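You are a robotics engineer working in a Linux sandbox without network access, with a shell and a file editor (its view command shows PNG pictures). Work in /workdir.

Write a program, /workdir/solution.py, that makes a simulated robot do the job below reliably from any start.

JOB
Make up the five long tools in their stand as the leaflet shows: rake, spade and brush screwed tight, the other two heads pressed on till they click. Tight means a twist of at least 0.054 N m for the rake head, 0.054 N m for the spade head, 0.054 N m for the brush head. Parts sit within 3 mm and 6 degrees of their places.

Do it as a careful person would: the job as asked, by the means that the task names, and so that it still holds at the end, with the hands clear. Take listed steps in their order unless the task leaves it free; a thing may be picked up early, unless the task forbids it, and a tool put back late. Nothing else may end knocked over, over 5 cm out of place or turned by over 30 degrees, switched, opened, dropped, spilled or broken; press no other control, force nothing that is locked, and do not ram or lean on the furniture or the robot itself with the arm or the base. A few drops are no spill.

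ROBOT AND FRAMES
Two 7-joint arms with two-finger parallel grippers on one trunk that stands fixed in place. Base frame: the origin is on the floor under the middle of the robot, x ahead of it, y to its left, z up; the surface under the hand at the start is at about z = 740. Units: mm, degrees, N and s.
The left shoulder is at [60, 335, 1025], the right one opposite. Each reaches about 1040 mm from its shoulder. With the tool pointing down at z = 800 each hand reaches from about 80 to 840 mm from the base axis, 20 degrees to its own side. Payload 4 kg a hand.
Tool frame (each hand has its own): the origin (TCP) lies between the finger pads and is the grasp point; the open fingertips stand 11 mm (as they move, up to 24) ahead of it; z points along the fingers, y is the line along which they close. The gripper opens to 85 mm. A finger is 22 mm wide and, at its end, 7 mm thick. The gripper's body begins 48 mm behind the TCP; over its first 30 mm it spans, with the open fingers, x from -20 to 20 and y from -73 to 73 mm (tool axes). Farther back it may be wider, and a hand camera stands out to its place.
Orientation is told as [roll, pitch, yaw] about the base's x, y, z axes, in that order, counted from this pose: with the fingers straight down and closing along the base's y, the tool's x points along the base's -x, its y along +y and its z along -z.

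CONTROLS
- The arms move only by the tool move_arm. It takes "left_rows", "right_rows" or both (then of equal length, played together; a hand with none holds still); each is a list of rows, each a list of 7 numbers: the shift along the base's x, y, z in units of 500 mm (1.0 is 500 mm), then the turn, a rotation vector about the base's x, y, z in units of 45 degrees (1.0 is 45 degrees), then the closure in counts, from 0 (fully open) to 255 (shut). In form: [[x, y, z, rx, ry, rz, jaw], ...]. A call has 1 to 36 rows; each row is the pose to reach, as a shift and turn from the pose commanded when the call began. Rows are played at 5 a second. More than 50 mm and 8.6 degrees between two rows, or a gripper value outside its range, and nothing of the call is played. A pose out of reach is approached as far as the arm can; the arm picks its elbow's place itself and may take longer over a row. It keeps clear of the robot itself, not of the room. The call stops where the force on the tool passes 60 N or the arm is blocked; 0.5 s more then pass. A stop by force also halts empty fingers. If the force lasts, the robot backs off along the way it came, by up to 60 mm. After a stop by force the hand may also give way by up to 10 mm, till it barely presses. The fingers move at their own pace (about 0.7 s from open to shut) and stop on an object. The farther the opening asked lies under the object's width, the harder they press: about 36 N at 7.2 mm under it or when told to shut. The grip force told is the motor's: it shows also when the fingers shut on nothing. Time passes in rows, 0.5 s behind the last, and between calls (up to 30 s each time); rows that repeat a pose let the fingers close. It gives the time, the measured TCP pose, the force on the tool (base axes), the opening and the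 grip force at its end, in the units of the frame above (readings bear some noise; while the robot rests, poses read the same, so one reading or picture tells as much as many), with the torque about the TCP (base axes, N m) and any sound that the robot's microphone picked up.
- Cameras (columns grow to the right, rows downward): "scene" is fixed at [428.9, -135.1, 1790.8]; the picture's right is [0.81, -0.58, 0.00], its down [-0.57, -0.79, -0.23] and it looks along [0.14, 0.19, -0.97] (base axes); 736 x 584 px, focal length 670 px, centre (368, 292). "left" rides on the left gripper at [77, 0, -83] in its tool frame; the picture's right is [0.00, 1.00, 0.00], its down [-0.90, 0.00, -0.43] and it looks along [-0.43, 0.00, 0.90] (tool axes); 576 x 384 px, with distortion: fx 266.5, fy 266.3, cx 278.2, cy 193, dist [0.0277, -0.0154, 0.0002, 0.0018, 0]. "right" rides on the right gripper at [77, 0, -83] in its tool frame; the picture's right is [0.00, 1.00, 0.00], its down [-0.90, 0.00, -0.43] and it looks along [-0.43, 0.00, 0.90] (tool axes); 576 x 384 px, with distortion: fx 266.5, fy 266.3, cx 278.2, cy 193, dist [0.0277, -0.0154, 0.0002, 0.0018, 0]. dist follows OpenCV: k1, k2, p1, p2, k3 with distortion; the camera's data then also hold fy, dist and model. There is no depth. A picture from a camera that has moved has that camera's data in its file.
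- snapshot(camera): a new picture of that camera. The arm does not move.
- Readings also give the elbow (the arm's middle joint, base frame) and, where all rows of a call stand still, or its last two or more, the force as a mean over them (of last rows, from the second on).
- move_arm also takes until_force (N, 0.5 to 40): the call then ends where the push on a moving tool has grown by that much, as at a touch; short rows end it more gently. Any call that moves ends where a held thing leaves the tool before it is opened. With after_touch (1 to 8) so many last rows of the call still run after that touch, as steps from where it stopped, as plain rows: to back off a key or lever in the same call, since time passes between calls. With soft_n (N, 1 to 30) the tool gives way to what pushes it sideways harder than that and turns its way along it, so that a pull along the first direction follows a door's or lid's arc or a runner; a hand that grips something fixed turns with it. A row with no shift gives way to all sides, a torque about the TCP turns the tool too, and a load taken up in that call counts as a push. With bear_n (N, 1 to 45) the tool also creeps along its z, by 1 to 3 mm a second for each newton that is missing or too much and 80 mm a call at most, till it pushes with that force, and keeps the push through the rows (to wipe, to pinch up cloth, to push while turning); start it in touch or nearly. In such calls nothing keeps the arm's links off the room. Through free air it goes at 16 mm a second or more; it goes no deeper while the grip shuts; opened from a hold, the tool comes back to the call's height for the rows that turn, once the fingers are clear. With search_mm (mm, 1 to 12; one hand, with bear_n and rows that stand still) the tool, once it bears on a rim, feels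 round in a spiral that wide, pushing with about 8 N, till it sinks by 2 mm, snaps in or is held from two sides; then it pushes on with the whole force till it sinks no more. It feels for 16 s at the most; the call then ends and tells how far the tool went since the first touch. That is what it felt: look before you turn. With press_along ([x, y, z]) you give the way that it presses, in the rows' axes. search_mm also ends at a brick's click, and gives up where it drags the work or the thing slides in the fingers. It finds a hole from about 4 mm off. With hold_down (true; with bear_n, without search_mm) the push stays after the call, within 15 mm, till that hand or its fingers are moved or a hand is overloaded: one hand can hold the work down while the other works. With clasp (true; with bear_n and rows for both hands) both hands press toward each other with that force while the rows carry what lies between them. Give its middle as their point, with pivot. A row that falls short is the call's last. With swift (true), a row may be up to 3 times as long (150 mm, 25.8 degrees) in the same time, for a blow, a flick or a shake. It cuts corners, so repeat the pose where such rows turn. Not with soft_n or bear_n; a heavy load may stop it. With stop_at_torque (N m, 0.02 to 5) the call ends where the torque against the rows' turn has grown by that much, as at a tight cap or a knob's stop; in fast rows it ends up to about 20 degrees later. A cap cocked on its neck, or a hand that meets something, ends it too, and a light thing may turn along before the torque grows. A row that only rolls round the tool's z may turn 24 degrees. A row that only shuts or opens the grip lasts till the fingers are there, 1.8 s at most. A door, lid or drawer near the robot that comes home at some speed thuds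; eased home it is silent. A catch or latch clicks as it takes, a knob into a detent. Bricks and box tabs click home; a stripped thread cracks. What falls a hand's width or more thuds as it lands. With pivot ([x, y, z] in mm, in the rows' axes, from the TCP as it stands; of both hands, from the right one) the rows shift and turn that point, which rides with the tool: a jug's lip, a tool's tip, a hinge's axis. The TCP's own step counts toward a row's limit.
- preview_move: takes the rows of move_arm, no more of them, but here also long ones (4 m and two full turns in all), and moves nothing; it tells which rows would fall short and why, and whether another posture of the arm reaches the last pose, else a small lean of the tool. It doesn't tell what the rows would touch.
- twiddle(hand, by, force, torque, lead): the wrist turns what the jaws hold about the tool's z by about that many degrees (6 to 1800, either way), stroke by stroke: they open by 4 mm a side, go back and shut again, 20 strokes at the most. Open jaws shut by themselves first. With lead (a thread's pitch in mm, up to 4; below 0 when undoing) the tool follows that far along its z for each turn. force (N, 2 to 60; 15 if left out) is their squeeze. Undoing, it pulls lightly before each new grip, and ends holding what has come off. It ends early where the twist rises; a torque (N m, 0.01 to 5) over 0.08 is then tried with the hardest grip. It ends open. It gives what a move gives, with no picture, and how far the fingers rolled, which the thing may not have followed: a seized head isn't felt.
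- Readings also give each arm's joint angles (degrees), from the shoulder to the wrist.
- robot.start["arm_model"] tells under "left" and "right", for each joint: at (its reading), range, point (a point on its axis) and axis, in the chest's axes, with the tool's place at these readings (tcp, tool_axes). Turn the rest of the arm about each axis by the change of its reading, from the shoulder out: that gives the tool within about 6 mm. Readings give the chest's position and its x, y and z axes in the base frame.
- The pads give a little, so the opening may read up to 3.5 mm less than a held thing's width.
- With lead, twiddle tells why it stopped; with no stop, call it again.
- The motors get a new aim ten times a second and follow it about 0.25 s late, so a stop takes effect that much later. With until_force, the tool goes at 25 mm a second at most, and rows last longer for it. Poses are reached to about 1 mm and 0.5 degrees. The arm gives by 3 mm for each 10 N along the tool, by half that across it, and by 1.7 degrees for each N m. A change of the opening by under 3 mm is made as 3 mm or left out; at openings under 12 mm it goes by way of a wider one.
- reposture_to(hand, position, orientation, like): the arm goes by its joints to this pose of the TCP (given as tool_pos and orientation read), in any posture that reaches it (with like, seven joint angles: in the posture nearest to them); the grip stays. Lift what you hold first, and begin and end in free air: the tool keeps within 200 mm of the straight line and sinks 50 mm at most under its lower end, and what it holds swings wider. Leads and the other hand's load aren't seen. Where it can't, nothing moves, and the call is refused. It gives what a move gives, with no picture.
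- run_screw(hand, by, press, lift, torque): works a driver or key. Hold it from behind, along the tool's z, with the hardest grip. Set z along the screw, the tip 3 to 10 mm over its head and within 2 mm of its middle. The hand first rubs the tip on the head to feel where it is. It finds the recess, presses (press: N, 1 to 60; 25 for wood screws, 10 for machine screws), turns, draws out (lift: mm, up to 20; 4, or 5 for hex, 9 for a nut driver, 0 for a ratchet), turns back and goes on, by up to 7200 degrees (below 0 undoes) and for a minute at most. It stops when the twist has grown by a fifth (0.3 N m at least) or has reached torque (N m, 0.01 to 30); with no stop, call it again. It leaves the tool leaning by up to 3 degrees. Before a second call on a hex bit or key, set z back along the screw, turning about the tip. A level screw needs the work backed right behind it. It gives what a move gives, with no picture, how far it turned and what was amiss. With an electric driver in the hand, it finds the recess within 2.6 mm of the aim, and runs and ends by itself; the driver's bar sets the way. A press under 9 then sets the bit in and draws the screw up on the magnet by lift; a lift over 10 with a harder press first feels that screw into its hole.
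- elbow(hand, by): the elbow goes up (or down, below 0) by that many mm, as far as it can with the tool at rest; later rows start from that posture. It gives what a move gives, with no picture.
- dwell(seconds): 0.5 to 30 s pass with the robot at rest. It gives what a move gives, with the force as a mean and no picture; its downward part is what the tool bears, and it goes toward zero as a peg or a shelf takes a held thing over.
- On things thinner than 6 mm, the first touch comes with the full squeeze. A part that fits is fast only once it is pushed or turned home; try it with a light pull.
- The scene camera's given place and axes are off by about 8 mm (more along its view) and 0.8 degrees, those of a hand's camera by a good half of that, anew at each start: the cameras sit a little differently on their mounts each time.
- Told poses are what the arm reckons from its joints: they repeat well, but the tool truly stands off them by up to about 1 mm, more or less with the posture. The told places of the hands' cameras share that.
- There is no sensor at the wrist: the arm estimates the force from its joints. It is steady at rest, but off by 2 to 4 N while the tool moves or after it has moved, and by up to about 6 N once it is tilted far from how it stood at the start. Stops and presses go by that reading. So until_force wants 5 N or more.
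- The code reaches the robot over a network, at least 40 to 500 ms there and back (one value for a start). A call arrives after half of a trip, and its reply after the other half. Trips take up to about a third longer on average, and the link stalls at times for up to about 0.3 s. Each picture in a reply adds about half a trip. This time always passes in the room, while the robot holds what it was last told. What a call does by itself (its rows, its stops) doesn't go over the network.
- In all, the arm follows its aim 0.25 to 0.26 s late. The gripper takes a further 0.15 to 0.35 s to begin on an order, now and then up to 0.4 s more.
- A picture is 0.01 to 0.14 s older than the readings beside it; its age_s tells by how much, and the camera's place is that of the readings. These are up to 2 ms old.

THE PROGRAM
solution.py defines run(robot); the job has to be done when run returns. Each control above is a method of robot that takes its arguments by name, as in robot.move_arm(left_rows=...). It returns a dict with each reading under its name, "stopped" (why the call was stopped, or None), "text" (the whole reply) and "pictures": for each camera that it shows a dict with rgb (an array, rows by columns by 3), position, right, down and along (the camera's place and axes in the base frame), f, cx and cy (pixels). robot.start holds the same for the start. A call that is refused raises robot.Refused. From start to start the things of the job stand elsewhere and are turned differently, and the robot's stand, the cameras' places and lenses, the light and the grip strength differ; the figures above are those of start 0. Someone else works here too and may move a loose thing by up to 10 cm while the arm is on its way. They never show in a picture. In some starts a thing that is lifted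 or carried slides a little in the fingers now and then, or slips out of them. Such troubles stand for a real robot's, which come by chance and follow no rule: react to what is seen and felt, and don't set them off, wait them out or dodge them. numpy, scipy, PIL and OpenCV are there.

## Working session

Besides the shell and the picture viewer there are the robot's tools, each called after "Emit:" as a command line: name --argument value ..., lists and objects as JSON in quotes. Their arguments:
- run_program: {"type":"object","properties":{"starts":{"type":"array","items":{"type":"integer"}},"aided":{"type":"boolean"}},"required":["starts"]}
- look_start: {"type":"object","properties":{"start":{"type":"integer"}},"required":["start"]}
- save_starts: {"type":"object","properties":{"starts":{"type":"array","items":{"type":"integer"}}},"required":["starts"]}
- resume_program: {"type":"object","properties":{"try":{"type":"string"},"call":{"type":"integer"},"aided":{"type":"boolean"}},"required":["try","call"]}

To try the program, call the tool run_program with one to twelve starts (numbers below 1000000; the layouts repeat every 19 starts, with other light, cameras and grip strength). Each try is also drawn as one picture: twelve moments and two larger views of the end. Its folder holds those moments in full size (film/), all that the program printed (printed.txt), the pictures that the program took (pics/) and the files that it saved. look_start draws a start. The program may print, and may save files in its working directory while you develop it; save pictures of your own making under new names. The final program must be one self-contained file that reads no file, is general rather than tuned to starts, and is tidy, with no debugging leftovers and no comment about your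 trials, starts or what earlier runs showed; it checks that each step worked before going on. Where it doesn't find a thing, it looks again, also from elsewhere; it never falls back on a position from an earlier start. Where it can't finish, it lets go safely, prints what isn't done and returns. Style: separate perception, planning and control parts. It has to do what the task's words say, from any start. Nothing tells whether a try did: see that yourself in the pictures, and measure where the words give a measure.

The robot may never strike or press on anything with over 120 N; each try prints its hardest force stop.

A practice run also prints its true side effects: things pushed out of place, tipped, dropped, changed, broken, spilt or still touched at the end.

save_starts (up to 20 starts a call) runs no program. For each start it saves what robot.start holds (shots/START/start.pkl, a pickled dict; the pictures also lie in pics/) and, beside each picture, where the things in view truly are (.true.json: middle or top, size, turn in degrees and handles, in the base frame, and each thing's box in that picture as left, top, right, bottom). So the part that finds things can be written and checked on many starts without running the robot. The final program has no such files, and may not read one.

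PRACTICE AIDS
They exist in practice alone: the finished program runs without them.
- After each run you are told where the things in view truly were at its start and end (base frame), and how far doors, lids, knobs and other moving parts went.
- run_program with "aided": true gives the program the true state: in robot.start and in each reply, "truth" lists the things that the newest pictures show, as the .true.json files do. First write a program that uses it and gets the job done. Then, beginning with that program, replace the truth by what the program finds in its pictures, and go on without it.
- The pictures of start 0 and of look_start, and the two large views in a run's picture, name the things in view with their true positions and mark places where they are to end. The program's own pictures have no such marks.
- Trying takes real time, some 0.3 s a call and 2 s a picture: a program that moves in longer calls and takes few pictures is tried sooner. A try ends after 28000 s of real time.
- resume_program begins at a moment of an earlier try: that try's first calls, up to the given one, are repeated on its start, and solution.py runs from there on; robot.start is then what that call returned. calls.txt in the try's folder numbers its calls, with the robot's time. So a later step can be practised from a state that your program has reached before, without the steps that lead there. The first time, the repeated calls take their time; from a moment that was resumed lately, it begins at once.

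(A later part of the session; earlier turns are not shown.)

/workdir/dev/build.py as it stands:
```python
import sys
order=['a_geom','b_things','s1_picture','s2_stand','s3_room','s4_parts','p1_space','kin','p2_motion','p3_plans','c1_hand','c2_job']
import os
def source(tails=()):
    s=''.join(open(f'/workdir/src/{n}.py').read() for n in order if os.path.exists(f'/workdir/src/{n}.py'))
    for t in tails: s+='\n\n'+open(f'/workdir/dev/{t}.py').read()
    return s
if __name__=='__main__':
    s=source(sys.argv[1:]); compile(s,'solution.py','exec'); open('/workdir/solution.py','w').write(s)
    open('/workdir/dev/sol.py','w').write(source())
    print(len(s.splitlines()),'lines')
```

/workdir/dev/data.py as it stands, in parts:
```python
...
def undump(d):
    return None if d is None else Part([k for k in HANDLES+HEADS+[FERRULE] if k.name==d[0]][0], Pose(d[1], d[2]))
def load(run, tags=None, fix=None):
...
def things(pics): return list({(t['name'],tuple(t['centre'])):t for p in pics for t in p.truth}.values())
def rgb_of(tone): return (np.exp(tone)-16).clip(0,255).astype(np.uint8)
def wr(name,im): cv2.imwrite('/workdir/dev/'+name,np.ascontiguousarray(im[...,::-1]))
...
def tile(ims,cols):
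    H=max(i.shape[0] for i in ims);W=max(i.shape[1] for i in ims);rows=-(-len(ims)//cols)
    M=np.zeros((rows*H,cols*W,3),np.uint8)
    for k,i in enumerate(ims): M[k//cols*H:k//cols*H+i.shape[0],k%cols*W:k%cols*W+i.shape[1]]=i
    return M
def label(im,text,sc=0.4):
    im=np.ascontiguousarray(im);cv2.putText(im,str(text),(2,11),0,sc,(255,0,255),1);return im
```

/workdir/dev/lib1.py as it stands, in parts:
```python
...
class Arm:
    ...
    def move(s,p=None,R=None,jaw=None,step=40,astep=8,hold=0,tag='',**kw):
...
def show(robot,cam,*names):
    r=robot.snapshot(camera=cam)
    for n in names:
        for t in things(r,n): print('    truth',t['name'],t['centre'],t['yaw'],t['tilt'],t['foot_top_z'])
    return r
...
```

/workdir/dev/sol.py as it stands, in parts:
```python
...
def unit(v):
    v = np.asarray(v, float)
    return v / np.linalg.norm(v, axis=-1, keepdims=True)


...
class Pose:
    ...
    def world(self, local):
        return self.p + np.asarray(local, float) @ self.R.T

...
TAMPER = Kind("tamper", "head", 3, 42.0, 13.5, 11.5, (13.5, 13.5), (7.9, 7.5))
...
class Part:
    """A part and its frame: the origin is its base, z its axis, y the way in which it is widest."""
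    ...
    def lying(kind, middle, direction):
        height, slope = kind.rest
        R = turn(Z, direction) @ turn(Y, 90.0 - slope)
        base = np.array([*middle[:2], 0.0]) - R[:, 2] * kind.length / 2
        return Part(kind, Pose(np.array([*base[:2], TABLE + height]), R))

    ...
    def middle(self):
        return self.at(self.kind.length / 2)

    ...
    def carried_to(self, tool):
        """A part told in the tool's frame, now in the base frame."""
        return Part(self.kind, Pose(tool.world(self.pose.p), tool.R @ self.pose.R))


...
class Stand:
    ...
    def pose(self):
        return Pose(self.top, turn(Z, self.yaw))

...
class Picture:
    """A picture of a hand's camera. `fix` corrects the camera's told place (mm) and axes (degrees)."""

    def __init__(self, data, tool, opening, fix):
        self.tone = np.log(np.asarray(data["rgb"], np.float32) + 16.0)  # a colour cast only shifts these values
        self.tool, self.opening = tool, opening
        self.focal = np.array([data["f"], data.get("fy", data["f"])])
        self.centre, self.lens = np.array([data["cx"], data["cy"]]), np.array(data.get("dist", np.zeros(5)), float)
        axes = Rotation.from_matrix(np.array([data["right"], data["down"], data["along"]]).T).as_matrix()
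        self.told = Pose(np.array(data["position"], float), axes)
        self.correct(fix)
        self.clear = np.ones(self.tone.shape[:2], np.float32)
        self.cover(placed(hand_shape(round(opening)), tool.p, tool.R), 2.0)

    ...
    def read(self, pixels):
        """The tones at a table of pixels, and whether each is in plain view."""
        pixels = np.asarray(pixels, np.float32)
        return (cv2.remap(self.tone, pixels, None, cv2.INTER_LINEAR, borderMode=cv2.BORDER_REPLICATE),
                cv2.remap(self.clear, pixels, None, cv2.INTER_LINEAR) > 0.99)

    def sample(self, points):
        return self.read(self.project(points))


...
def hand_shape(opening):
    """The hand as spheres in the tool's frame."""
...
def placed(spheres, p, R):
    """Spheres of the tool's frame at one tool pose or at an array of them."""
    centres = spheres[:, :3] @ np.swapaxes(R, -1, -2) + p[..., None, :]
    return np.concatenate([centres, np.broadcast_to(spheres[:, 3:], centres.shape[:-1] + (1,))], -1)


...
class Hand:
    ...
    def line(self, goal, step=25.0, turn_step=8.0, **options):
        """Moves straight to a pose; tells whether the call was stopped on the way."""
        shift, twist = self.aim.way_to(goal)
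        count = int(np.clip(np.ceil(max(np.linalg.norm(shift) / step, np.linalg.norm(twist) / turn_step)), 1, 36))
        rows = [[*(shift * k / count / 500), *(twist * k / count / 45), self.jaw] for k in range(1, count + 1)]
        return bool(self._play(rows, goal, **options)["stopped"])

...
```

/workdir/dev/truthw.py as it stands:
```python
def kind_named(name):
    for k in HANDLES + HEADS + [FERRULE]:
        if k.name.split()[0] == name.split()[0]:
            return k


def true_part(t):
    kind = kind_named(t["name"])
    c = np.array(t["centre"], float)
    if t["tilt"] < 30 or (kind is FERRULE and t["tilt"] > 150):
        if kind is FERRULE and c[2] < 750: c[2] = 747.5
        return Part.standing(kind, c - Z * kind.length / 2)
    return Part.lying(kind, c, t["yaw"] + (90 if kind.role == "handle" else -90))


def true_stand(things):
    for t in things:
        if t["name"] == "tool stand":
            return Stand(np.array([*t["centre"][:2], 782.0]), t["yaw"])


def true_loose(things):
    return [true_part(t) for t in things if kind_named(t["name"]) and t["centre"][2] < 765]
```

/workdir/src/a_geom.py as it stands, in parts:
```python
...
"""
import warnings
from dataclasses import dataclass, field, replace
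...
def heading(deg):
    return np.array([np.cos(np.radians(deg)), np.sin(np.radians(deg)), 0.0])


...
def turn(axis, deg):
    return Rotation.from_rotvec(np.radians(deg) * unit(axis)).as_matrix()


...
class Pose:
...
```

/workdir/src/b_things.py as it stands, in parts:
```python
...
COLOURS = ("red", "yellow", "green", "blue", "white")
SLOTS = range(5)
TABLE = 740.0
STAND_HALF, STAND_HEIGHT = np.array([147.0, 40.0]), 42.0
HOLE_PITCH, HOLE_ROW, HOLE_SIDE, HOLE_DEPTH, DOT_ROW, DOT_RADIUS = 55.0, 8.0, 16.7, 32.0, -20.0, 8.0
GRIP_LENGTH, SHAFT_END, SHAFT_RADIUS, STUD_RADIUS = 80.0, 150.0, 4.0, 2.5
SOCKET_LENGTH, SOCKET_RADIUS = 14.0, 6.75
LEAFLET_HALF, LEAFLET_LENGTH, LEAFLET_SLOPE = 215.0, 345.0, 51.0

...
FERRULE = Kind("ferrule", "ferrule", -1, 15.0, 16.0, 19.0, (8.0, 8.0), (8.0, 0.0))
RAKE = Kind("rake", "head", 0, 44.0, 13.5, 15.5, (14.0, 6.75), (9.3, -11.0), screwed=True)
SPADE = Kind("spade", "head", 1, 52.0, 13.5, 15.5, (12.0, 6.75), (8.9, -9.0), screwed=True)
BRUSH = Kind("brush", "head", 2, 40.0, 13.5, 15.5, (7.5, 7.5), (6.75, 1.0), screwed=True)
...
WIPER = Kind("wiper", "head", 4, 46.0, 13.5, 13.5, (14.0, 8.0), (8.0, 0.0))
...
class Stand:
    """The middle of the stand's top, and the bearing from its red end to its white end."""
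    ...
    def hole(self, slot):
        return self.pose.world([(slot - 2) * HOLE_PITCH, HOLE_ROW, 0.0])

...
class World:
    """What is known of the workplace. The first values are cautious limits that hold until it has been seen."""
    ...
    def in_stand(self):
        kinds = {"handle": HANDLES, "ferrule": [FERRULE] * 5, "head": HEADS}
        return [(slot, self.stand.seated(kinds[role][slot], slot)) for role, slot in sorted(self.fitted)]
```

View /workdir/dev/m0.png

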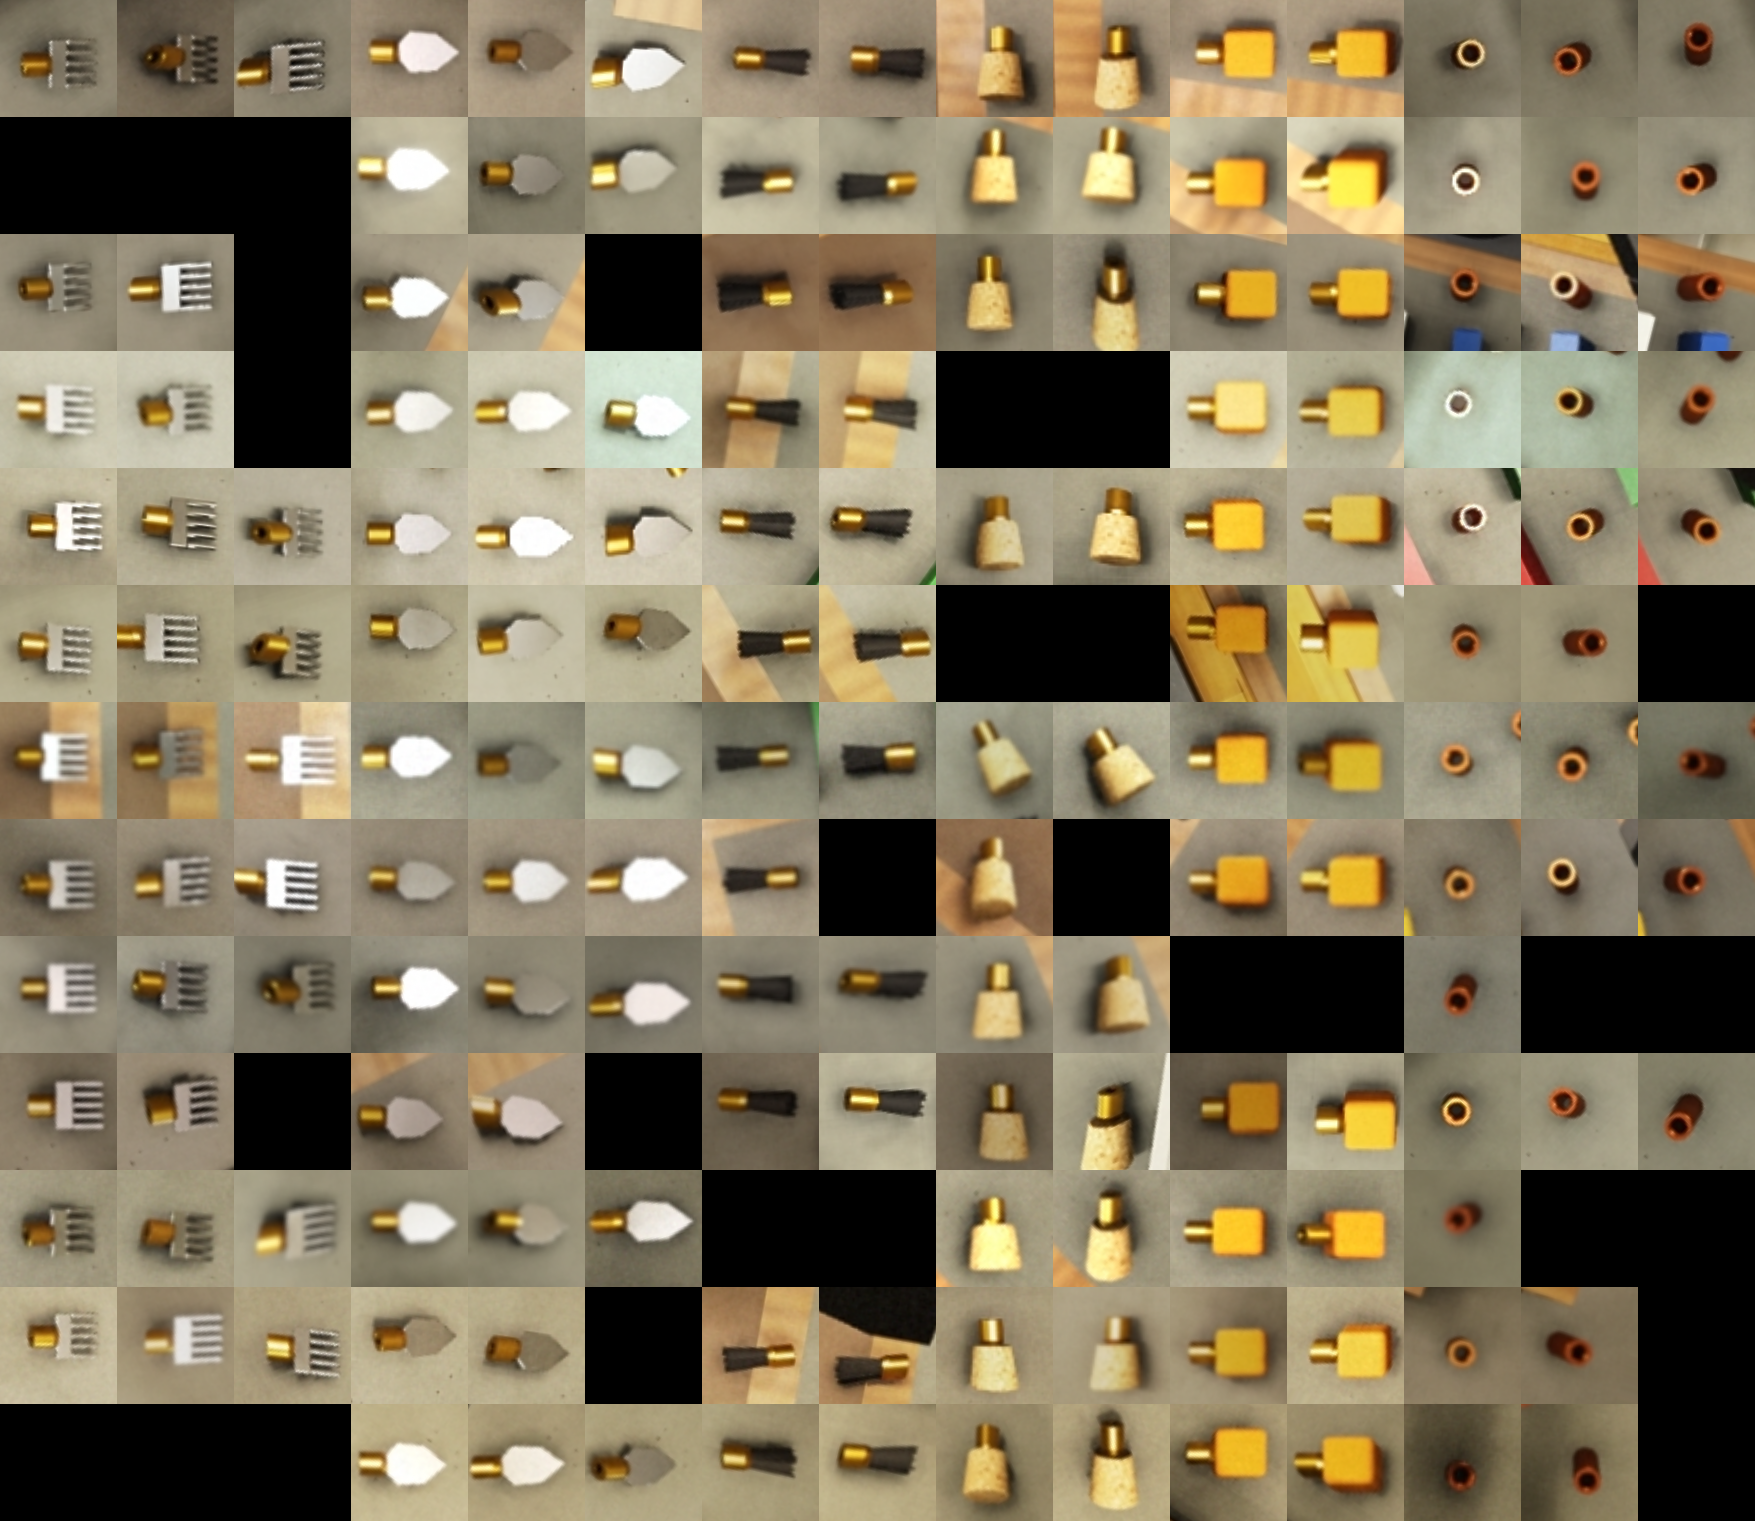

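View /workdir/dev/m1.png

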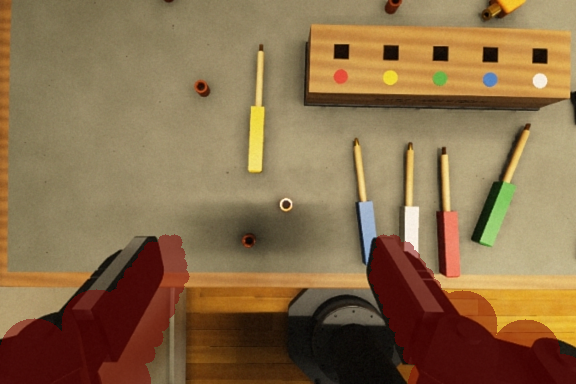

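```bash
cd /workdir/dev; cat > t9.py <<'E'
from data import *
d=np.load('d0r.npy')
pics=load('/workdir/runs/020_start0',fix={'right':d,'left':np.zeros(6)})
ims=[]
def plane(p,part,w=40,l0=-6,l1=58,res=0.16):
    s=np.arange(l0,l1,res);y=np.arange(-w/2,w/2,res)
    P=part.pose.world(np.stack(np.broadcast_arrays(0.0,-y[:,None],s[None,:]),-1))
    t,ok=p.sample(P);im=np.ascontiguousarray(rgb_of(t))
    for k in range(0,60,10): cv2.line(im,(int((k-l0)/res),0),(int((k-l0)/res),12),(0,255,255),1);cv2.line(im,(int((k-l0)/res),len(y)-12),(int((k-l0)/res),len(y)),(0,255,255),1)
    for k in (-10,0,10): cv2.line(im,(0,int((k+w/2)/res)),(12,int((k+w/2)/res)),(0,255,255),1);cv2.line(im,(len(s)-12,int((k+w/2)/res)),(len(s),int((k+w/2)/res)),(0,255,255),1)
    return label(im,f'{p.index} {p.e["tag"]}')
for name in ('rake','spade','brush','tamper','wiper'):
    c=[]
    for p in pics:
        for t in p.truth:
            if p.side=='right' and t['name'].startswith(name) and t['centre'][2]<760:
                part=true_part(t)
                if name=='tamper':
                    if t['centre'][1]<-329: continue
                    part=Part.lying(TAMPER,t['centre'],0.)
                if p.sample(part.middle[None,None])[1].all(): c.append((np.linalg.norm(p.eye.p-part.middle)/abs(unit(p.eye.p-part.middle)[2]),p,part))
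    c.sort(key=lambda x:x[0])
    ims+=[plane(p,part) for _,p,part in c[:3]]
    c=[p for p in pics if p.e['tag']=='fit' and p.e['load'][0]==name]
    ims+=[plane(c[0],undump(c[0].e['load']).carried_to(c[0].tool)) if c else ims[-1]*0]
wr('m0.png',tile(ims,4))
E
python t9.py
```

```text
(no output)
```

View /workdir/dev/m0.png

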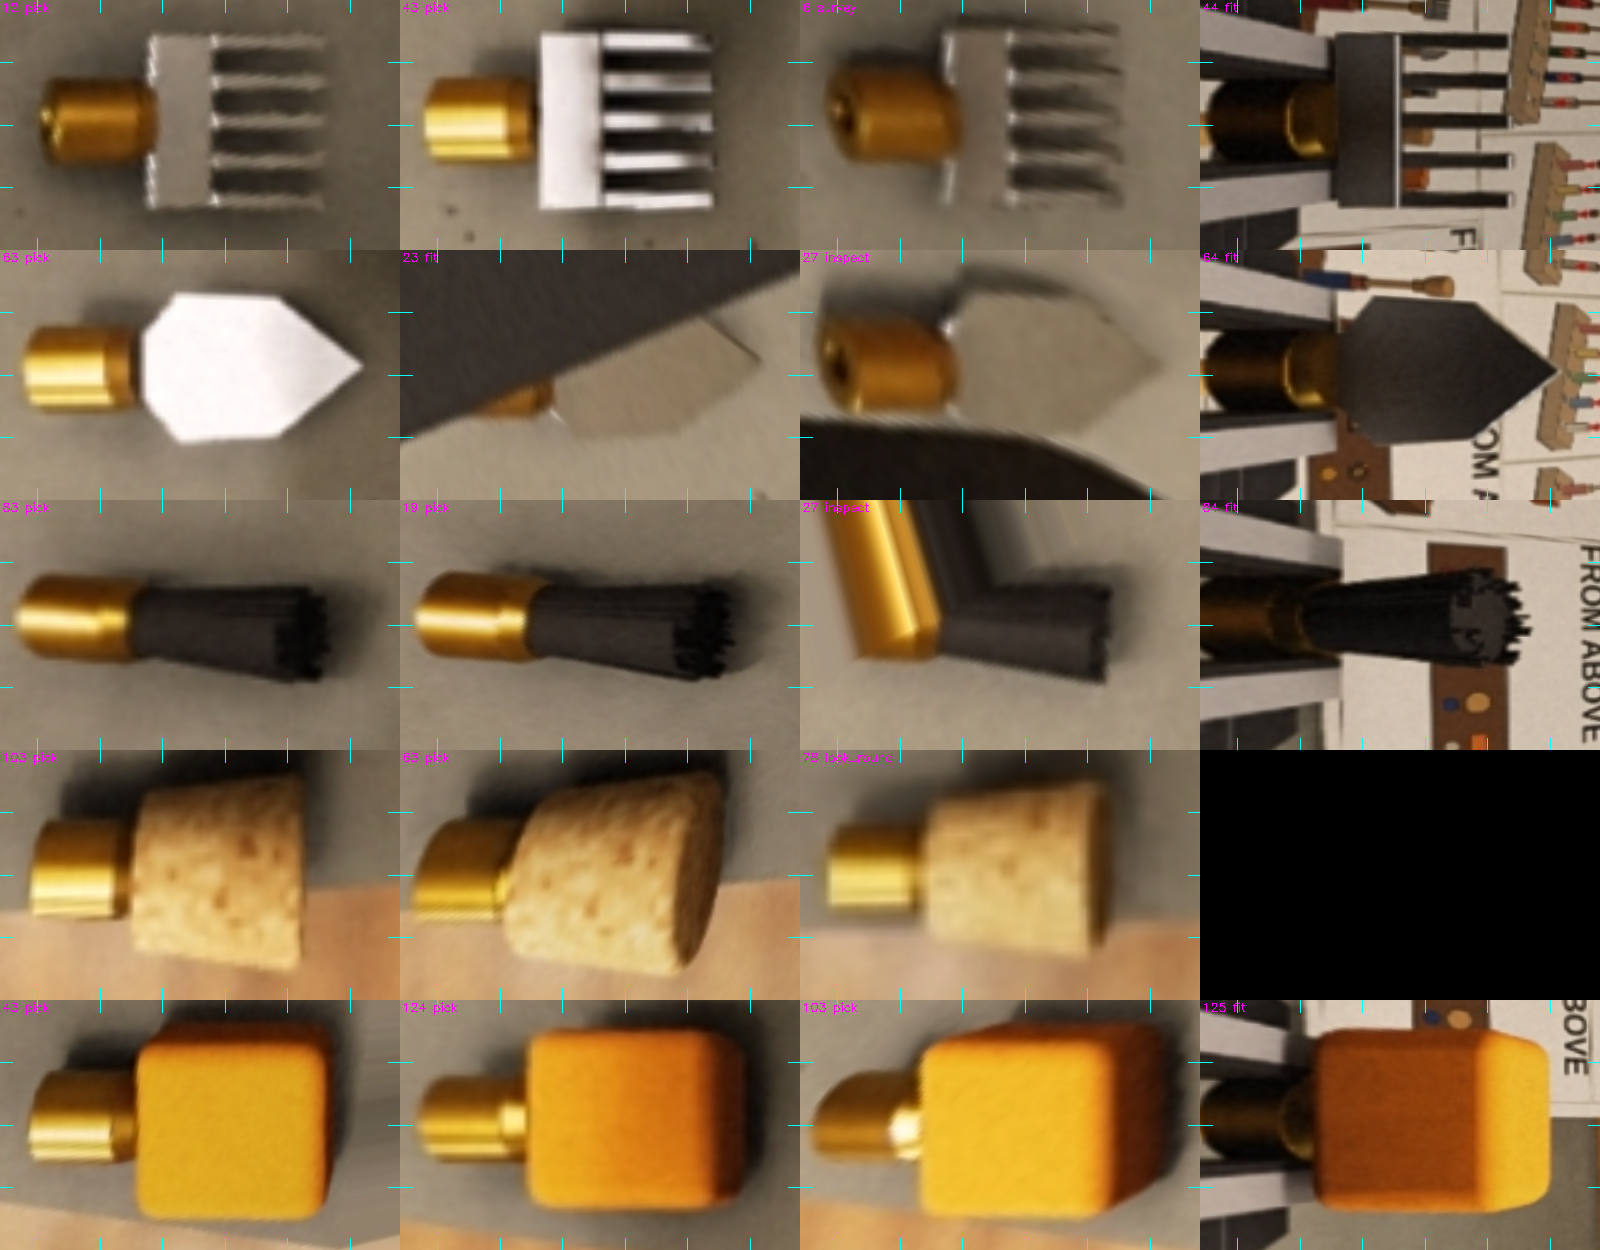

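```bash
cd /workdir/src && cat > s1_picture.py <<'E'


# ======================================================================================================
# Perception: pictures, and the outlines of things in them
# ======================================================================================================

class Picture:
    """A picture of a hand's camera. `fix` corrects the camera's told place (mm) and axes (degrees)."""

    def __init__(self, data, tool, opening, fix):
        self.tone = np.log(np.asarray(data["rgb"], np.float32) + 16.0)  # a colour cast only shifts these values
        self.tool, self.opening = tool, opening
        self.focal = np.array([data["f"], data.get("fy", data["f"])])
        self.centre, self.lens = np.array([data["cx"], data["cy"]]), np.array(data.get("dist", np.zeros(5)), float)
        axes = Rotation.from_matrix(np.array([data["right"], data["down"], data["along"]]).T).as_matrix()
        self.told = Pose(np.array(data["position"], float), axes)
        self.correct(fix)

    def correct(self, fix):
        """Sets the camera's place, and marks what the fingers hide from there."""
        self.eye = self.corrected(fix)
        self.clear = np.ones(self.tone.shape[:2], np.float32)
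        spheres = placed(hand_shape(round(self.opening)), self.tool.p, self.tool.R)
        spheres = spheres[self.eye.local(spheres[:, :3])[:, 2] > spheres[:, 3] + 15.0]
        radii = (spheres[:, 3] + 1.5) * self.focal[0] / self.eye.local(spheres[:, :3])[:, 2]
        for pixel, radius in zip(self.project(spheres[:, :3]), radii):
            cv2.circle(self.clear, tuple(pixel.round().astype(int)), round(radius), 0, -1)

    def corrected(self, fix):
        return Pose(self.told.world(fix[:3]), self.told.R @ Rotation.from_rotvec(fix[3:], degrees=True).as_matrix())

    def behind(self, bodies, margin=2.0):
        """The same picture, less what some convex bodies (arrays of corners) hide."""
        rest = copy(self)
        rest.clear = self.clear.copy()
        for corners in bodies:
            corners = np.linspace(corners, corners[:, None], 5).reshape(-1, 3) if len(corners) < 9 else corners
            local = self.eye.local(corners)
            corners = corners[local[:, 2] > np.abs(local[:, :2]).max(axis=1) / 1.5]
            if len(corners) > 2:
                hull = cv2.convexHull(self.project(corners).round().astype(np.int32))
                cv2.fillConvexPoly(rest.clear, hull, 0)
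                cv2.polylines(rest.clear, [hull], True, 0, 1 + round(2 * margin / self.pixel_size(corners.mean(axis=0))))
        return rest

    def project(self, points, eye=None):
        local = (eye or self.eye).local(points)
        x, y = np.moveaxis((local[..., :2] / np.maximum(local[..., 2:], 1.0)).clip(-1.5, 1.5), -1, 0)
        k1, k2, p1, p2, k3 = self.lens
        r2 = x * x + y * y
        gain = 1 + r2 * (k1 + r2 * (k2 + r2 * k3))
        bent = [x * gain + 2 * p1 * x * y + p2 * (r2 + 2 * x * x), y * gain + p1 * (r2 + 2 * y * y) + 2 * p2 * x * y]
        return np.stack(bent, -1) * self.focal + self.centre

    def pixel_size(self, point):
        return max(self.eye.local(point)[2], 30.0) / self.focal[0]

    def read(self, pixels):
        """The tones at a table of pixels, and whether each is in plain view."""
        pixels = np.asarray(pixels, np.float32)
        return (cv2.remap(self.tone, pixels, None, cv2.INTER_LINEAR, borderMode=cv2.BORDER_REPLICATE),
                cv2.remap(self.clear, pixels, None, cv2.INTER_LINEAR) > 0.99)

    def sample(self, points):
        return self.read(self.project(points))

    def grey(self, stand):
        """The tone of the mat round the stand."""
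        points = grid(np.arange(-220.0, 130.0, 8.0), np.arange(-270.0, 400.0, 8.0), TABLE) + stand.top * [1, 1, 0]
        tones, seen = self.behind([stand_corners(stand)]).sample(points)
        tones = tones[seen] if seen.sum() > 30 else self.tone[::8, ::8].reshape(-1, 3)
        warmth = tones[:, 0] - tones[:, 2]
        return np.median(tones[warmth <= np.percentile(warmth, 15) + 0.15], axis=0)


def grid(xs, ys, z):
    return np.stack(np.broadcast_arrays(xs[:, None], ys[None, :], z), -1)


def shifted(image, di, dj):
    """An image whose element [i, j] is the given one's [i + di, j + dj]."""
    return np.roll(image, (-round(di), -round(dj)), (0, 1))


def box(x, y, low, high):
    return np.array([[i * x, j * y, z] for i in (-1, 1) for j in (-1, 1) for z in (low, high)], float)


def turned_body(*rings):
    """The corners of a round body, from its (length along, radius) pairs."""
    return np.array([r * heading(a) + s * Z for s, r in rings for a in range(0, 360, 15)])


def stand_corners(stand):
    return stand.pose.world(box(*STAND_HALF, -STAND_HEIGHT, 0.0))


@lru_cache(maxsize=None)
def bodies_of(kind):
    """A part as convex bodies: (material, corners in the part's frame)."""
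    if kind.role == "handle":
        return [(COLOURS[kind.slot], box(8.0, 8.0, 0.0, GRIP_LENGTH)),
                ("wood", turned_body((GRIP_LENGTH, SHAFT_RADIUS), (SHAFT_END - 3.0, SHAFT_RADIUS), (SHAFT_END, 3.3))),
                ("brass", turned_body((SHAFT_END, STUD_RADIUS), (kind.length - 1.5, STUD_RADIUS), (kind.length, 1.2)))]
    if kind is FERRULE:
        return [("copper", turned_body((0.0, 8.0), (15.0, 8.0))),
                ("bore", turned_body((15.0, 5.3))), ("bore", turned_body((0.0, 5.3)))]
    blade = np.array([[x, side * y, s] for s, y in ((17, 6.5), (22.5, 12), (38.5, 11.4), (52, 0))
                      for side in (-1, 1) for x in (-1, 1)])
    sponge = np.concatenate([box(8.0, 10.5, 20.5, 42.5), box(4.5, 14.0, 20.5, 42.5), box(4.5, 10.5, 17.0, 46.0),
                             box(6.6, 12.6, 18.4, 44.6), box(7.0, 13.0, 20.5, 42.5), box(7.0, 10.5, 18.0, 45.0)])
    bulk = {RAKE: [("steel", box(1.5, 14.0, 17.0, 27.0))]
            + [("tine", box(1.2, 1.2, 27.0, 44.0) + y * Y) for y in np.linspace(-12.8, 12.8, 5)],
            SPADE: [("steel", blade)],
            BRUSH: [("bristle", turned_body((17.0, 5.5), (40.0, 7.5)))],
            TAMPER: [("cork", turned_body((17.0, 10.6), (41.0, 13.5), (42.0, 12.5)))],
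            WIPER: [("sponge", sponge)]}[kind]
    return [("brass", turned_body((0.0, SOCKET_RADIUS), (SOCKET_LENGTH, SOCKET_RADIUS), (17.0, 5.5)))] + bulk


def corners_of(part):
    return [part.pose.world(corners) for _, corners in bodies_of(part.kind)]


# Next to the mat's grey: the range of lightness, of red less green, and of green less blue.
MATERIALS = {
    "red": ((-1.2, 0.6), (0.3, 1.6), (-0.3, 0.25)),
    "yellow": ((-0.8, 0.6), (-0.05, 0.4), (0.45, 1.9)),
    "green": ((-1.2, 0.5), (-1.1, -0.18), (0.1, 0.9)),
    "blue": ((-1.2, 0.6), (-1.0, -0.12), (-1.0, -0.25)),
    "white": ((0.1, 1.2), (-0.1, 0.08), (-0.25, 0.08)),
    "wood": ((-0.5, 0.7), (0.03, 0.35), (0.12, 0.6)),
    "brass": ((-1.2, 0.6), (0.1, 0.65), (0.4, 1.6)),
    "copper": ((-1.4, 0.6), (0.25, 1.1), (0.0, 0.8)),
    "bore": ((-2.2, -0.5), (-0.1, 1.0), (-0.2, 0.6)),
    "steel": ((-0.4, 1.2), (-0.1, 0.1), (-0.22, 0.12)),
    "tine": ((-0.7, 1.2), (-0.1, 0.12), (-0.22, 0.15)),
    "bristle": ((-2.2, -0.55), (-0.15, 0.15), (-0.25, 0.1)),
    "cork": ((-0.2, 0.7), (0.05, 0.3), (0.15, 0.6)),
    "sponge": ((-0.6, 0.6), (0.1, 0.8), (0.6, 1.9)),
}
SHADES = np.array([[1 / 3, 1, 0], [1 / 3, -1, 1], [1 / 3, 0, -1]], np.float32)


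def likeness(tones, ranges):
    """How well tones, taken from the mat's, suit a material's ranges: 0 to 1."""
    ranges = np.asarray(ranges, np.float32)
    shades = tones @ SHADES
    out = np.maximum(np.maximum(ranges[..., 0] - shades, shades - ranges[..., 1]), 0) / np.float32([0.3, 0.12, 0.14])
    return np.exp(-np.square(out).sum(-1))


def edginess(step):
    """How clear an edge a step in tone makes: 0 to 1."""
    size = np.sqrt(np.square(step).mean(-1))
    return size / (size + 0.2)


@dataclass(frozen=True, eq=False)
class Outline:
    """Points on the edges that an eye sees, their outward directions, points well inside, and the material there."""
    points: np.ndarray
    outward: np.ndarray
    inner: np.ndarray
    ranges: np.ndarray

    @staticmethod
    def of(bodies, eye, spacing):
        centre = np.mean([corners.mean(axis=0) for _, corners in bodies], axis=0)
        distance, view = np.linalg.norm(centre - eye), unit(centre - eye)
        plane = np.linalg.svd(view[None])[2][1:]

        def flat(points):
            return (points - eye) @ plane.T * (distance / ((points - eye) @ view))[:, None]

        nearer, columns = [], []
        for material, corners in sorted(bodies, key=lambda body: np.linalg.norm(body[1].mean(axis=0) - eye)):
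            ring = corners[cv2.convexHull(flat(corners).astype(np.float32), returnPoints=False)[:, 0]]
            ring = np.r_[ring, ring[:1]]
            starts, sides = flat(ring)[:-1], np.diff(flat(ring), axis=0)
            lengths = np.linalg.norm(sides, axis=1) + 1e-9
            normals = sides[:, ::-1] * [1, -1] / lengths[:, None]
            ends = np.cumsum(lengths)
            along = np.arange(spacing / 2, ends[-1], spacing)
            side = np.searchsorted(ends, along)
            points = ring[side + 1] + (ring[side] - ring[side + 1]) * ((ends[side] - along) / lengths[side])[:, None]
            shown = np.ones(len(points), bool)
            for other_starts, other_normals in nearer:
                shown &= ((flat(points)[:, None] - other_starts) * other_normals).sum(-1).max(axis=1) > 0.3
            nearer.append((starts, normals))
            outward = normals[side] @ plane
            depth = np.minimum(((flat(points) - flat(corners).mean(axis=0)) * normals[side]).sum(-1), 3.5)
            ranges = np.broadcast_to(MATERIALS[material], (len(points), 3, 2))
            columns.append([column[shown] for column in (points, outward, points - depth[:, None] * outward, ranges)])
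        return Outline(*(np.concatenate(column) for column in zip(*columns)))

    def match(self, picture, move, grey=None):
        """For each of a batch of motions: how well each point lies on an edge of its colour, and whether it shows."""
        pixels = picture.project(move(self.points))
        across = unit(picture.project(self.points + 0.1 * self.outward) - picture.project(self.points))
        (inside, seen), (outside, also_seen) = picture.read(pixels - across), picture.read(pixels + across)
        quality = edginess(inside - outside)
        if grey is not None:
            quality *= 0.3 + 0.7 * likeness(picture.sample(move(self.inner))[0] - grey, self.ranges)
        return quality, seen & also_seen


def search(score, spans, steps, finest):
    """The best offsets within some spans: a grid of the given steps first, then finer ones round the best."""
    steps = np.array(steps, float)
    axes = [np.arange(-np.ceil(span / step), np.ceil(span / step) + 1) for span, step in zip(spans, steps)]
    offsets = np.stack(np.meshgrid(*axes, indexing="ij"), -1).reshape(-1, len(steps)) * steps
    around = np.stack(np.meshgrid(*[(0, -1, 1)] * len(steps), indexing="ij"), -1).reshape(-1, len(steps))
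    best = offsets[np.argmax(score(offsets))]
    for _ in range(25):
        choice = np.argmax(score(best + around * steps / 2))
        best = best + around[choice] * steps / 2
        if choice == 0:
            steps = steps / 2
        if steps[0] <= finest:
            break
    return best
E
cat > s2_stand.py <<'E'


# ======================================================================================================
# Perception: the stand, the cameras' true places, and the bounds of the workplace
# ======================================================================================================

# The step in tone from the stand's wood to each of its dots, and to a hole.
DOT_STEPS = unit([[0.15, -0.8, -0.45], [0.2, 0.45, -0.45], [-0.85, 0.05, -0.05], [-0.7, -0.05, 0.7], [0.15, 0.45, 0.9]])
HOLE_STEP = unit([-1.0, -0.9, -0.6])
MARKS = [(np.array([(slot - 2) * HOLE_PITCH, DOT_ROW, 0.6]), DOT_STEPS[slot]) for slot in SLOTS] + \
        [(np.array([(slot - 2) * HOLE_PITCH, HOLE_ROW, 0.0]), HOLE_STEP) for slot in SLOTS]
CELL = 2.0
XS, YS = np.arange(300.0, 1040.0, CELL), np.arange(-560.0, 740.0, CELL)


def blend(pictures, z, maps_of):
    """Maps over the level z, as a mean of the pictures' own in which the nearest count most, and where any is known."""
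    points, total, weights = grid(XS, YS, z), 0.0, 1e-9
    for picture in pictures:
        tones, seen = picture.sample(points)
        seen = cv2.erode(seen.astype(np.uint8), np.ones((3, 3)))
        weight = (seen * (300.0 / np.linalg.norm(points - picture.eye.p, axis=-1)) ** 8).astype(np.float32)
        total, weights = total + np.array(maps_of(picture, tones)) * weight, weights + weight
    return total / weights, weights > 1e-4


def find_stand(pictures):
    """Looks all over for the row of dots and holes."""
    def spots(_, tones):
        middle = cv2.blur(tones, (5, 5))
        steps = np.array([middle - shifted(cv2.blur(tones, (2, 2)), *(6.5 * heading(a)[:2])) for a in range(0, 360, 45)])
        return [np.sort(steps @ np.float32(step), axis=0)[1].clip(0.0, 0.3) for step in (*DOT_STEPS, HOLE_STEP)]

    maps = [cv2.GaussianBlur(cv2.dilate(image, np.ones((2, 2))), (0, 0), 1.0)
            for image in blend(pictures, TABLE + STAND_HEIGHT, spots)[0]]
    found = []
    for yaw in np.arange(-180.0, 180.0, 3.0):
        score = sum(shifted(maps[min(i, 5)], *(turn(Z, yaw) @ place / CELL)[:2]) * (1.0 if i < 5 else 0.4)
                    for i, (place, _) in enumerate(MARKS))
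        i, j = np.unravel_index(np.argmax(score), score.shape)
        found.append((score[i, j], XS[i], YS[j], yaw))
    score, x, y, yaw = max(found)
    return Stand(np.array([x, y, TABLE + STAND_HEIGHT]), yaw) if score > 0.45 else None


def stand_marks(picture, stand, span):
    """The dots and empty holes that show, as rows of their place on the stand and their pixel."""
    square = np.array([HOLE_SIDE / 2 * (heading(a) + share * heading(a + 90)) for a in range(0, 360, 90)
                       for share in np.linspace(-0.7, 0.7, 6)])
    shapes = [(DOT_RADIUS * turned_body((0, 1)), turned_body((0, 1))),
              (square, np.repeat([heading(a) for a in range(0, 360, 90)], 6, axis=0))]
    marks = []
    for i, (place, step) in enumerate(MARKS):
        rim, outward = shapes[i >= 5]
        pixels = picture.project(stand.pose.world(place + rim))
        across = unit(picture.project(stand.pose.world(place + rim + 0.1 * outward)) - pixels)

        def steps(offsets):
            (inside, seen), (outside, also_seen) = (picture.read(pixels + offsets[:, None] + side * across) for side in (-1, 1))
            return (inside - outside) @ step * (seen & also_seen)

        size = picture.pixel_size(stand.pose.world(place))
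        offset = search(lambda offsets: np.sqrt(steps(offsets).clip(0.0, None)).mean(axis=1), [span / size] * 2, [1.5] * 2, 0.1)
        if np.percentile(steps(offset[None]), 12) > 0.1:
            marks.append([*place, *(picture.project(stand.pose.world(place)) + offset)])
    return np.array(marks).reshape(-1, 5)


def adjust(pictures, stand, span, fix=None):
    """Fits the stand, and with `fix` also the camera's correction, to the marks. Gives (stand, fix, marks used)."""
    marks = [stand_marks(picture, stand, span) for picture in pictures]

    def errors(values):
        pose = Stand(stand.top + values[:3], stand.yaw + values[3]).pose
        eyes = [picture.eye if fix is None else picture.corrected(values[4:]) for picture in pictures]
        return [picture.project(pose.world(seen[:, :3]), eye) - seen[:, 3:] for picture, seen, eye in zip(pictures, marks, eyes)]

    def residuals(values):
        height = stand.top[2] + values[2] - TABLE - STAND_HEIGHT
        doubts = [values[2] * 10.0, *values[[0, 1, 3]] / 100] if fix is None else [height * 2.0, *values[4:] / 30]
        return np.r_[np.concatenate(errors(values)).ravel(), doubts]

    values = least_squares(residuals, np.r_[np.zeros(4), [] if fix is None else fix], loss="cauchy", f_scale=0.7).x
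    used = int((np.linalg.norm(np.concatenate(errors(values)), axis=1) < 1.2).sum())
    return Stand(stand.top + values[:3], stand.yaw + values[3]), values[4:], used


def calibrate(pictures, stand):
    """A camera's correction and the stand's place, from the camera's views of the stand; None if they are too poor."""
    fix = np.zeros(6)
    for span in (12.0, 4.0):
        stand, fix, used = adjust(pictures, stand, span, fix)
        for picture in pictures:
            picture.correct(fix)
    return (fix, stand) if used >= 20 else None


def refit_stand(pictures, world):
    """The stand's place if it still is about where it was, else None."""
    tools = [corners for _, part in world.in_stand() for corners in corners_of(part)]
    stand, _, used = adjust([picture.behind(tools, 1.5) for picture in pictures], world.stand, 6.0)
    return stand if used >= 2 else None


def find_limits(pictures, world):
    """The world with the table's edge, the wall, the neighbour's mat and the leaflet, as far as they show."""
    def shades(picture, tones):
        return np.moveaxis((tones - picture.grey(world.stand)) @ SHADES, -1, 0)

    def strip(share, places, start, way):
        """The first of the places, going one way from the start, where bare wood runs all along."""
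        hits = places[(share > 0.7) & (way * (places - start) > 0)]
        return hits[::way][0] if len(hits) else None

    (light, red, yellow), known = blend([p.behind([stand_corners(world.stand)], 6.0) for p in pictures], TABLE, shades)
    wood, (x, y, _) = known & (red + yellow > 0.3), world.stand.top
    rows, columns = (XS > 480) & (XS < 780), (YS > y - 250) & (YS < y + 400)
    across = wood[rows].sum(axis=0) / known[rows].sum(axis=0).clip(40, None)
    along = wood[:, columns].sum(axis=1) / known[:, columns].sum(axis=1).clip(40, None)
    left, right, near = strip(across, YS, y + 160, 1), strip(across, YS, y - 160, -1), strip(along, XS, x - 50, -1)
    return replace(world, wall=world.wall if left is None else left + 18.0, border=world.border if right is None else right,
                   front=world.front if near is None else near - 18.0, leaflet=find_leaflet(light, known) or world.leaflet)


def find_leaflet(light, known):
    """Its foot is a long straight edge with white paper behind it."""
    rise = (shifted(light, 1.5, 0) + shifted(light, 4, 0) - shifted(light, -1.5, 0) - shifted(light, -4, 0)) / 2
    rise = (rise.clip(0.0, 0.25) * (shifted(light, 2, 0) > 0.05) * shifted(known, 4, 0) * shifted(known, -4, 0))
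    found = []
    for lean in np.arange(-25.0, 25.1, 0.5):
        slope = -np.tan(np.radians(lean))
        level = cv2.warpAffine(rise.astype(np.float32), np.array([[1, 0, 0], [slope, 1, -slope * len(YS) / 2]]),
                               rise.shape[::-1], flags=cv2.WARP_INVERSE_MAP | cv2.INTER_LINEAR)
        score = cv2.blur(level, (round(2 * LEAFLET_HALF * np.cos(np.radians(lean)) / CELL), 1)) * (XS > 650)[:, None]
        i, j = np.unravel_index(np.argmax(score), score.shape)
        found.append((score[i, j], XS[i] + slope * (YS[j] - YS.mean()), YS[j], lean))
    score, x, y, lean = max(found)
    return (np.array([x, y]), lean, LEAFLET_HALF + 10.0) if score > 0.13 else None
E
sed -i 's/^import warnings$/import warnings\nfrom copy import copy/' a_geom.py
sed -i 's/LEAFLET_HALF, LEAFLET_LENGTH, LEAFLET_SLOPE = 215.0/LEAFLET_HALF, LEAFLET_LENGTH, LEAFLET_SLOPE = 210.0/' b_things.py
cd ../dev; python build.py; cat > t10.py <<'E'
from data import *
for run in ['020_start0']+[f'022_start{i}' for i in range(1,13)]:
    pics=load('/workdir/runs/'+run); th=things(pics[:6]); T=true_stand(th)
    t0=time.time(); s=find_stand(pics[:6]); t1=time.time()
    print(run,(s.top-T.top).round(1),round(s.yaw-T.yaw,1),round(t1-t0,1),end=' ')
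    for side in ('left','right'):
        v=[p for p in pics[:12] if p.side==side]
        fix=np.zeros(6);st=s
        for span in (12,4):
            st,fix,used=adjust(v,st,span,fix)
            for p in v:p.correct(fix)
        print('|',used,fix.round(1),(st.top-T.top).round(1),round(st.yaw-T.yaw,1),end=' ')
    t2=time.time(); w=find_limits(pics[:6],World(stand=st))
    print('\n     ',w.front,w.wall,w.border,w.leaflet,round(t2-t1,1),round(time.time()-t2,1))
E
python t10.py
```

```text
1432 lines
020_start0 [3. 1. 0.] 0.0 0.8 | 47 [-1.6 -1.5  9.  -0.4  0.2 -0.2] [ 0.3 -0.6  0.1] 0.1 | 50 [ 1.6  1.  -0.2 -0.3  0.1 -0.1] [-0.1  1.2 -0.7] 0.3 
      416.0 530.0 -370.0 (array([869.69241521,  56.        ]), np.float64(-4.0), 220.0) 0.3 0.2
022_start1 [ 4. -1.  0.] 0.0 0.7 | 25 [-0.2  0.2  1.1 -0.  -0.2 -0. ] [ 1.2 -0.2  0. ] -0.4 | 22 [-0.3 -0.5 -2.  -0.4  0.3 -0.4] [ 0.7 -6.  -0. ] -0.4 
      364.0 580.0 -328.0 (array([825.48576716, -28.        ]), np.float64(8.5), 220.0) 0.2 0.2
022_start2 [ 2. -1.  0.] -2.0 0.7 | 26 [ 0.1  0.3  3.  -0.1  0.1 -0.1] [ 0.8 -3.3  0. ] -0.3 | 22 [-0.2 -0.2  0.8  0.5 -0.2 -0.1] [-0.6  0.9  0. ] -0.3 
      414.0 526.0 -342.0 (array([847.46101492, -42.        ]), np.float64(5.0), 220.0) 0.2 0.2
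022_start3 [-1.  3.  0.] -1.0 0.7 | 26 [ 0.1  0.4 -1.8  0.5 -0.1  0. ] [-1.7  2.3 -0. ] -0.2 | 17 [-0.3 -0.2  2.1  0.7  0.1  0.1] [ 3.9 -0.1  0. ] -0.1 
      364.0 632.0 -450.0 (array([804.27083191,  58.        ]), np.float64(-14.0), 220.0) 0.2 0.2
022_start4 [ 0. -1.  0.] 0.0 0.7 | 26 [-0.2 -2.  -4.7 -0.1 -0.2  0. ] [-2.5 -1.9 -0. ] -0.3 | 22 [-0.   0.   0.7 -0.5 -0.1  0.5] [-2.1 -4.   0. ] -0.3 
      412.0 528.0 -450.0 (array([ 876.73787843, -100.        ]), np.float64(11.0), 220.0) 0.2 0.2
022_start5 [2. 6. 0.] 1.0 0.7 | 26 [-0.1  0.8 -1.2  0.1  0.1 -0.4] [-0.8  1.6  0. ] -0.4 | 18 [ 0.1  1.4  1.1 -0.2  0.3 -0.3] [1.8 5.9 0. ] -0.3 
      460.0 582.0 -450.0 (array([934.83051065,  22.        ]), np.float64(-1.0), 220.0) 0.2 0.2
022_start6 [1. 3. 0.] 1.0 0.7 | 28 [ 1.2  3.4  0.4  0.3 -0.  -0.1] [-1.7  2.1  0. ] 0.1 | 10 [-0.  -0.  -4.8 -0.3  0.3  0. ] [-3.2 -4.1 -0. ] 0.2 
      410.0 470.0 -198.0 (array([885.02125094, 128.        ]), np.float64(-1.5), 220.0) 0.2 0.2
022_start7 [ 8. -1.  0.] 0.0 0.7 | 14 [ 0.  -0.3  1.4 -1.1 -0.1 -0.1] [ 3.  -2.7  0. ] 0.2 | 10 [-0.  -0.  -0.6 -0.4 -0.   0. ] [ 1.7  1.1 -0. ] -0.2 
      464.0 476.0 -450.0 (array([926.80189361, -18.        ]), np.float64(1.5), 220.0) 0.2 0.3
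022_start8 [ 1. -3.  0.] 0.0 0.7 | 26 [ 0.1  0.4  6.9  0.2 -0.6  0.2] [ 2.3 -0.3  0. ] -0.2 | 10 [-0.   0.   3.6 -0.2  0.1 -0. ] [-5.7 -2.3  0. ] 0.2 
      360.0 470.0 -194.0 (array([817.87250894, 130.        ]), np.float64(8.5), 220.0) 0.2 0.2
022_start9 [6. 3. 0.] 1.0 0.7 | 18 [ 0.  -0.2  7.8  0.1  0.1  0.1] [5.4 0.1 0. ] -0.4 | 22 [-0.5 -0.6  1.  -0.7  0.  -0.1] [ 2.2  2.2 -0. ] -0.1 
      368.0 528.0 -370.0 (array([789.23080507,  78.        ]), np.float64(-4.0), 220.0) 0.2 0.2
022_start10 [ 3. -3.  0.] -1.0 0.7 | 28 [-0.3 -0.4 -5.5 -0.  -0.4 -0.2] [ 3.7 -2.2 -0. ] 0.1 | 14 [ 0.  -0.  -3.  -0.3 -0.1 -0.4] [ 0.4 -0.9 -0. ] 0.1 
      416.0 470.0 -194.0 (array([887.56269478, 126.        ]), np.float64(-5.5), 220.0) 0.2 0.2
022_start11 [7. 2. 0.] 1.0 0.7 | 27 [-0.4  0.5 -6.4 -0.1 -0.2  0.1] [ 3.7  2.4 -0. ] 0.1 | 10 [ -0.    0.  -12.7  -1.   -0.4  -0. ] [ 0.9  5.1 -0. ] 0.3 
      414.0 470.0 -450.0 (array([869.786772,  72.      ]), np.float64(6.0), 220.0) 0.2 0.2
022_start12 [2. 5. 0.] -2.0 0.7 | 28 [-1.   0.   7.7  0.2 -0.  -0.3] [3.2 7.1 0. ] -0.2 | 18 [ 0.   0.5  0.1 -0.5 -0.1 -0.2] [-8.1  3.4 -0. ] -0.1 
      406.0 636.0 -450.0 (array([856.8240449,  66.       ]), np.float64(7.0), 220.0) 0.2 0.2
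```

```bash
cd /workdir/dev; cat > t11.py <<'E'
from data import *
ims=[]
for run in [f'022_start{i}' for i in (3,4,5,7,11,12)]:
    pics=load('/workdir/runs/'+run)[:6]; st=find_stand(pics)
    w=find_limits(pics,World(stand=st))
    m,known=blend(pics,TABLE,lambda p,t:np.moveaxis(t-p.grey(st),-1,0))
    im=np.ascontiguousarray(rgb_of(np.moveaxis(m,0,-1)+np.log(130))*known[...,None])
    def px(x,y): return (int((y-YS[0])/CELL),int((x-XS[0])/CELL))
    cv2.line(im,px(w.front,-600),px(w.front,800),(255,0,255));cv2.line(im,px(300,w.wall),px(1100,w.wall),(255,0,255));cv2.line(im,px(300,w.border),px(1100,w.border),(255,0,255))
    f,l,h=w.leaflet;d=heading(l+90)[:2]*h;cv2.line(im,px(*(f+d)),px(*(f-d)),(255,0,255))
    ims.append(label(im[::-1,::-1],run))
    sh=np.moveaxis(m,0,-1)@SHADES
    rows=(XS>480)&(XS<780); prof=np.median((sh[...,1]+sh[...,2])[rows],axis=0)
    print(run,prof[(YS>st.top[1]-420)&(YS<st.top[1]-250)][::4].round(2))
wr('m0.png',tile(ims,3))
E
python t11.py
```

```text
022_start3 [ 0.23  0.23  0.23  0.24  0.24  0.25  0.25  0.25  0.26  0.25  0.27  0.21
  0.2   0.2   0.17 -0.01 -0.    0.   -0.    0.   -0.  ]
022_start4 [ 0.22  0.22  0.17  0.17  0.16  0.04 -0.05 -0.04 -0.04 -0.04 -0.04 -0.04
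 -0.04 -0.05 -0.05 -0.03 -0.04 -0.03 -0.03 -0.03 -0.02]
022_start5 [ 0.23  0.23  0.24  0.24  0.24  0.22  0.23  0.23  0.27  0.22  0.22  0.21
  0.06 -0.05 -0.05 -0.04 -0.04 -0.05 -0.05 -0.05 -0.05]
022_start7 [ 0.26  0.26  0.26  0.27  0.27  0.26  0.26  0.26  0.26  0.26  0.3   0.32
  0.33  0.31  0.02 -0.03 -0.02 -0.02 -0.02 -0.02 -0.02]
022_start11 [ 0.25  0.25  0.25  0.26  0.25  0.3   0.27  0.26  0.01 -0.05 -0.05 -0.05
 -0.05 -0.05 -0.06 -0.06 -0.06 -0.06 -0.06 -0.06 -0.06]
022_start12 [ 0.28  0.27  0.27  0.27  0.26  0.26  0.27  0.29  0.31  0.31  0.29  0.22
 -0.03 -0.03 -0.02 -0.02 -0.02 -0.02 -0.03 -0.02 -0.02]
```

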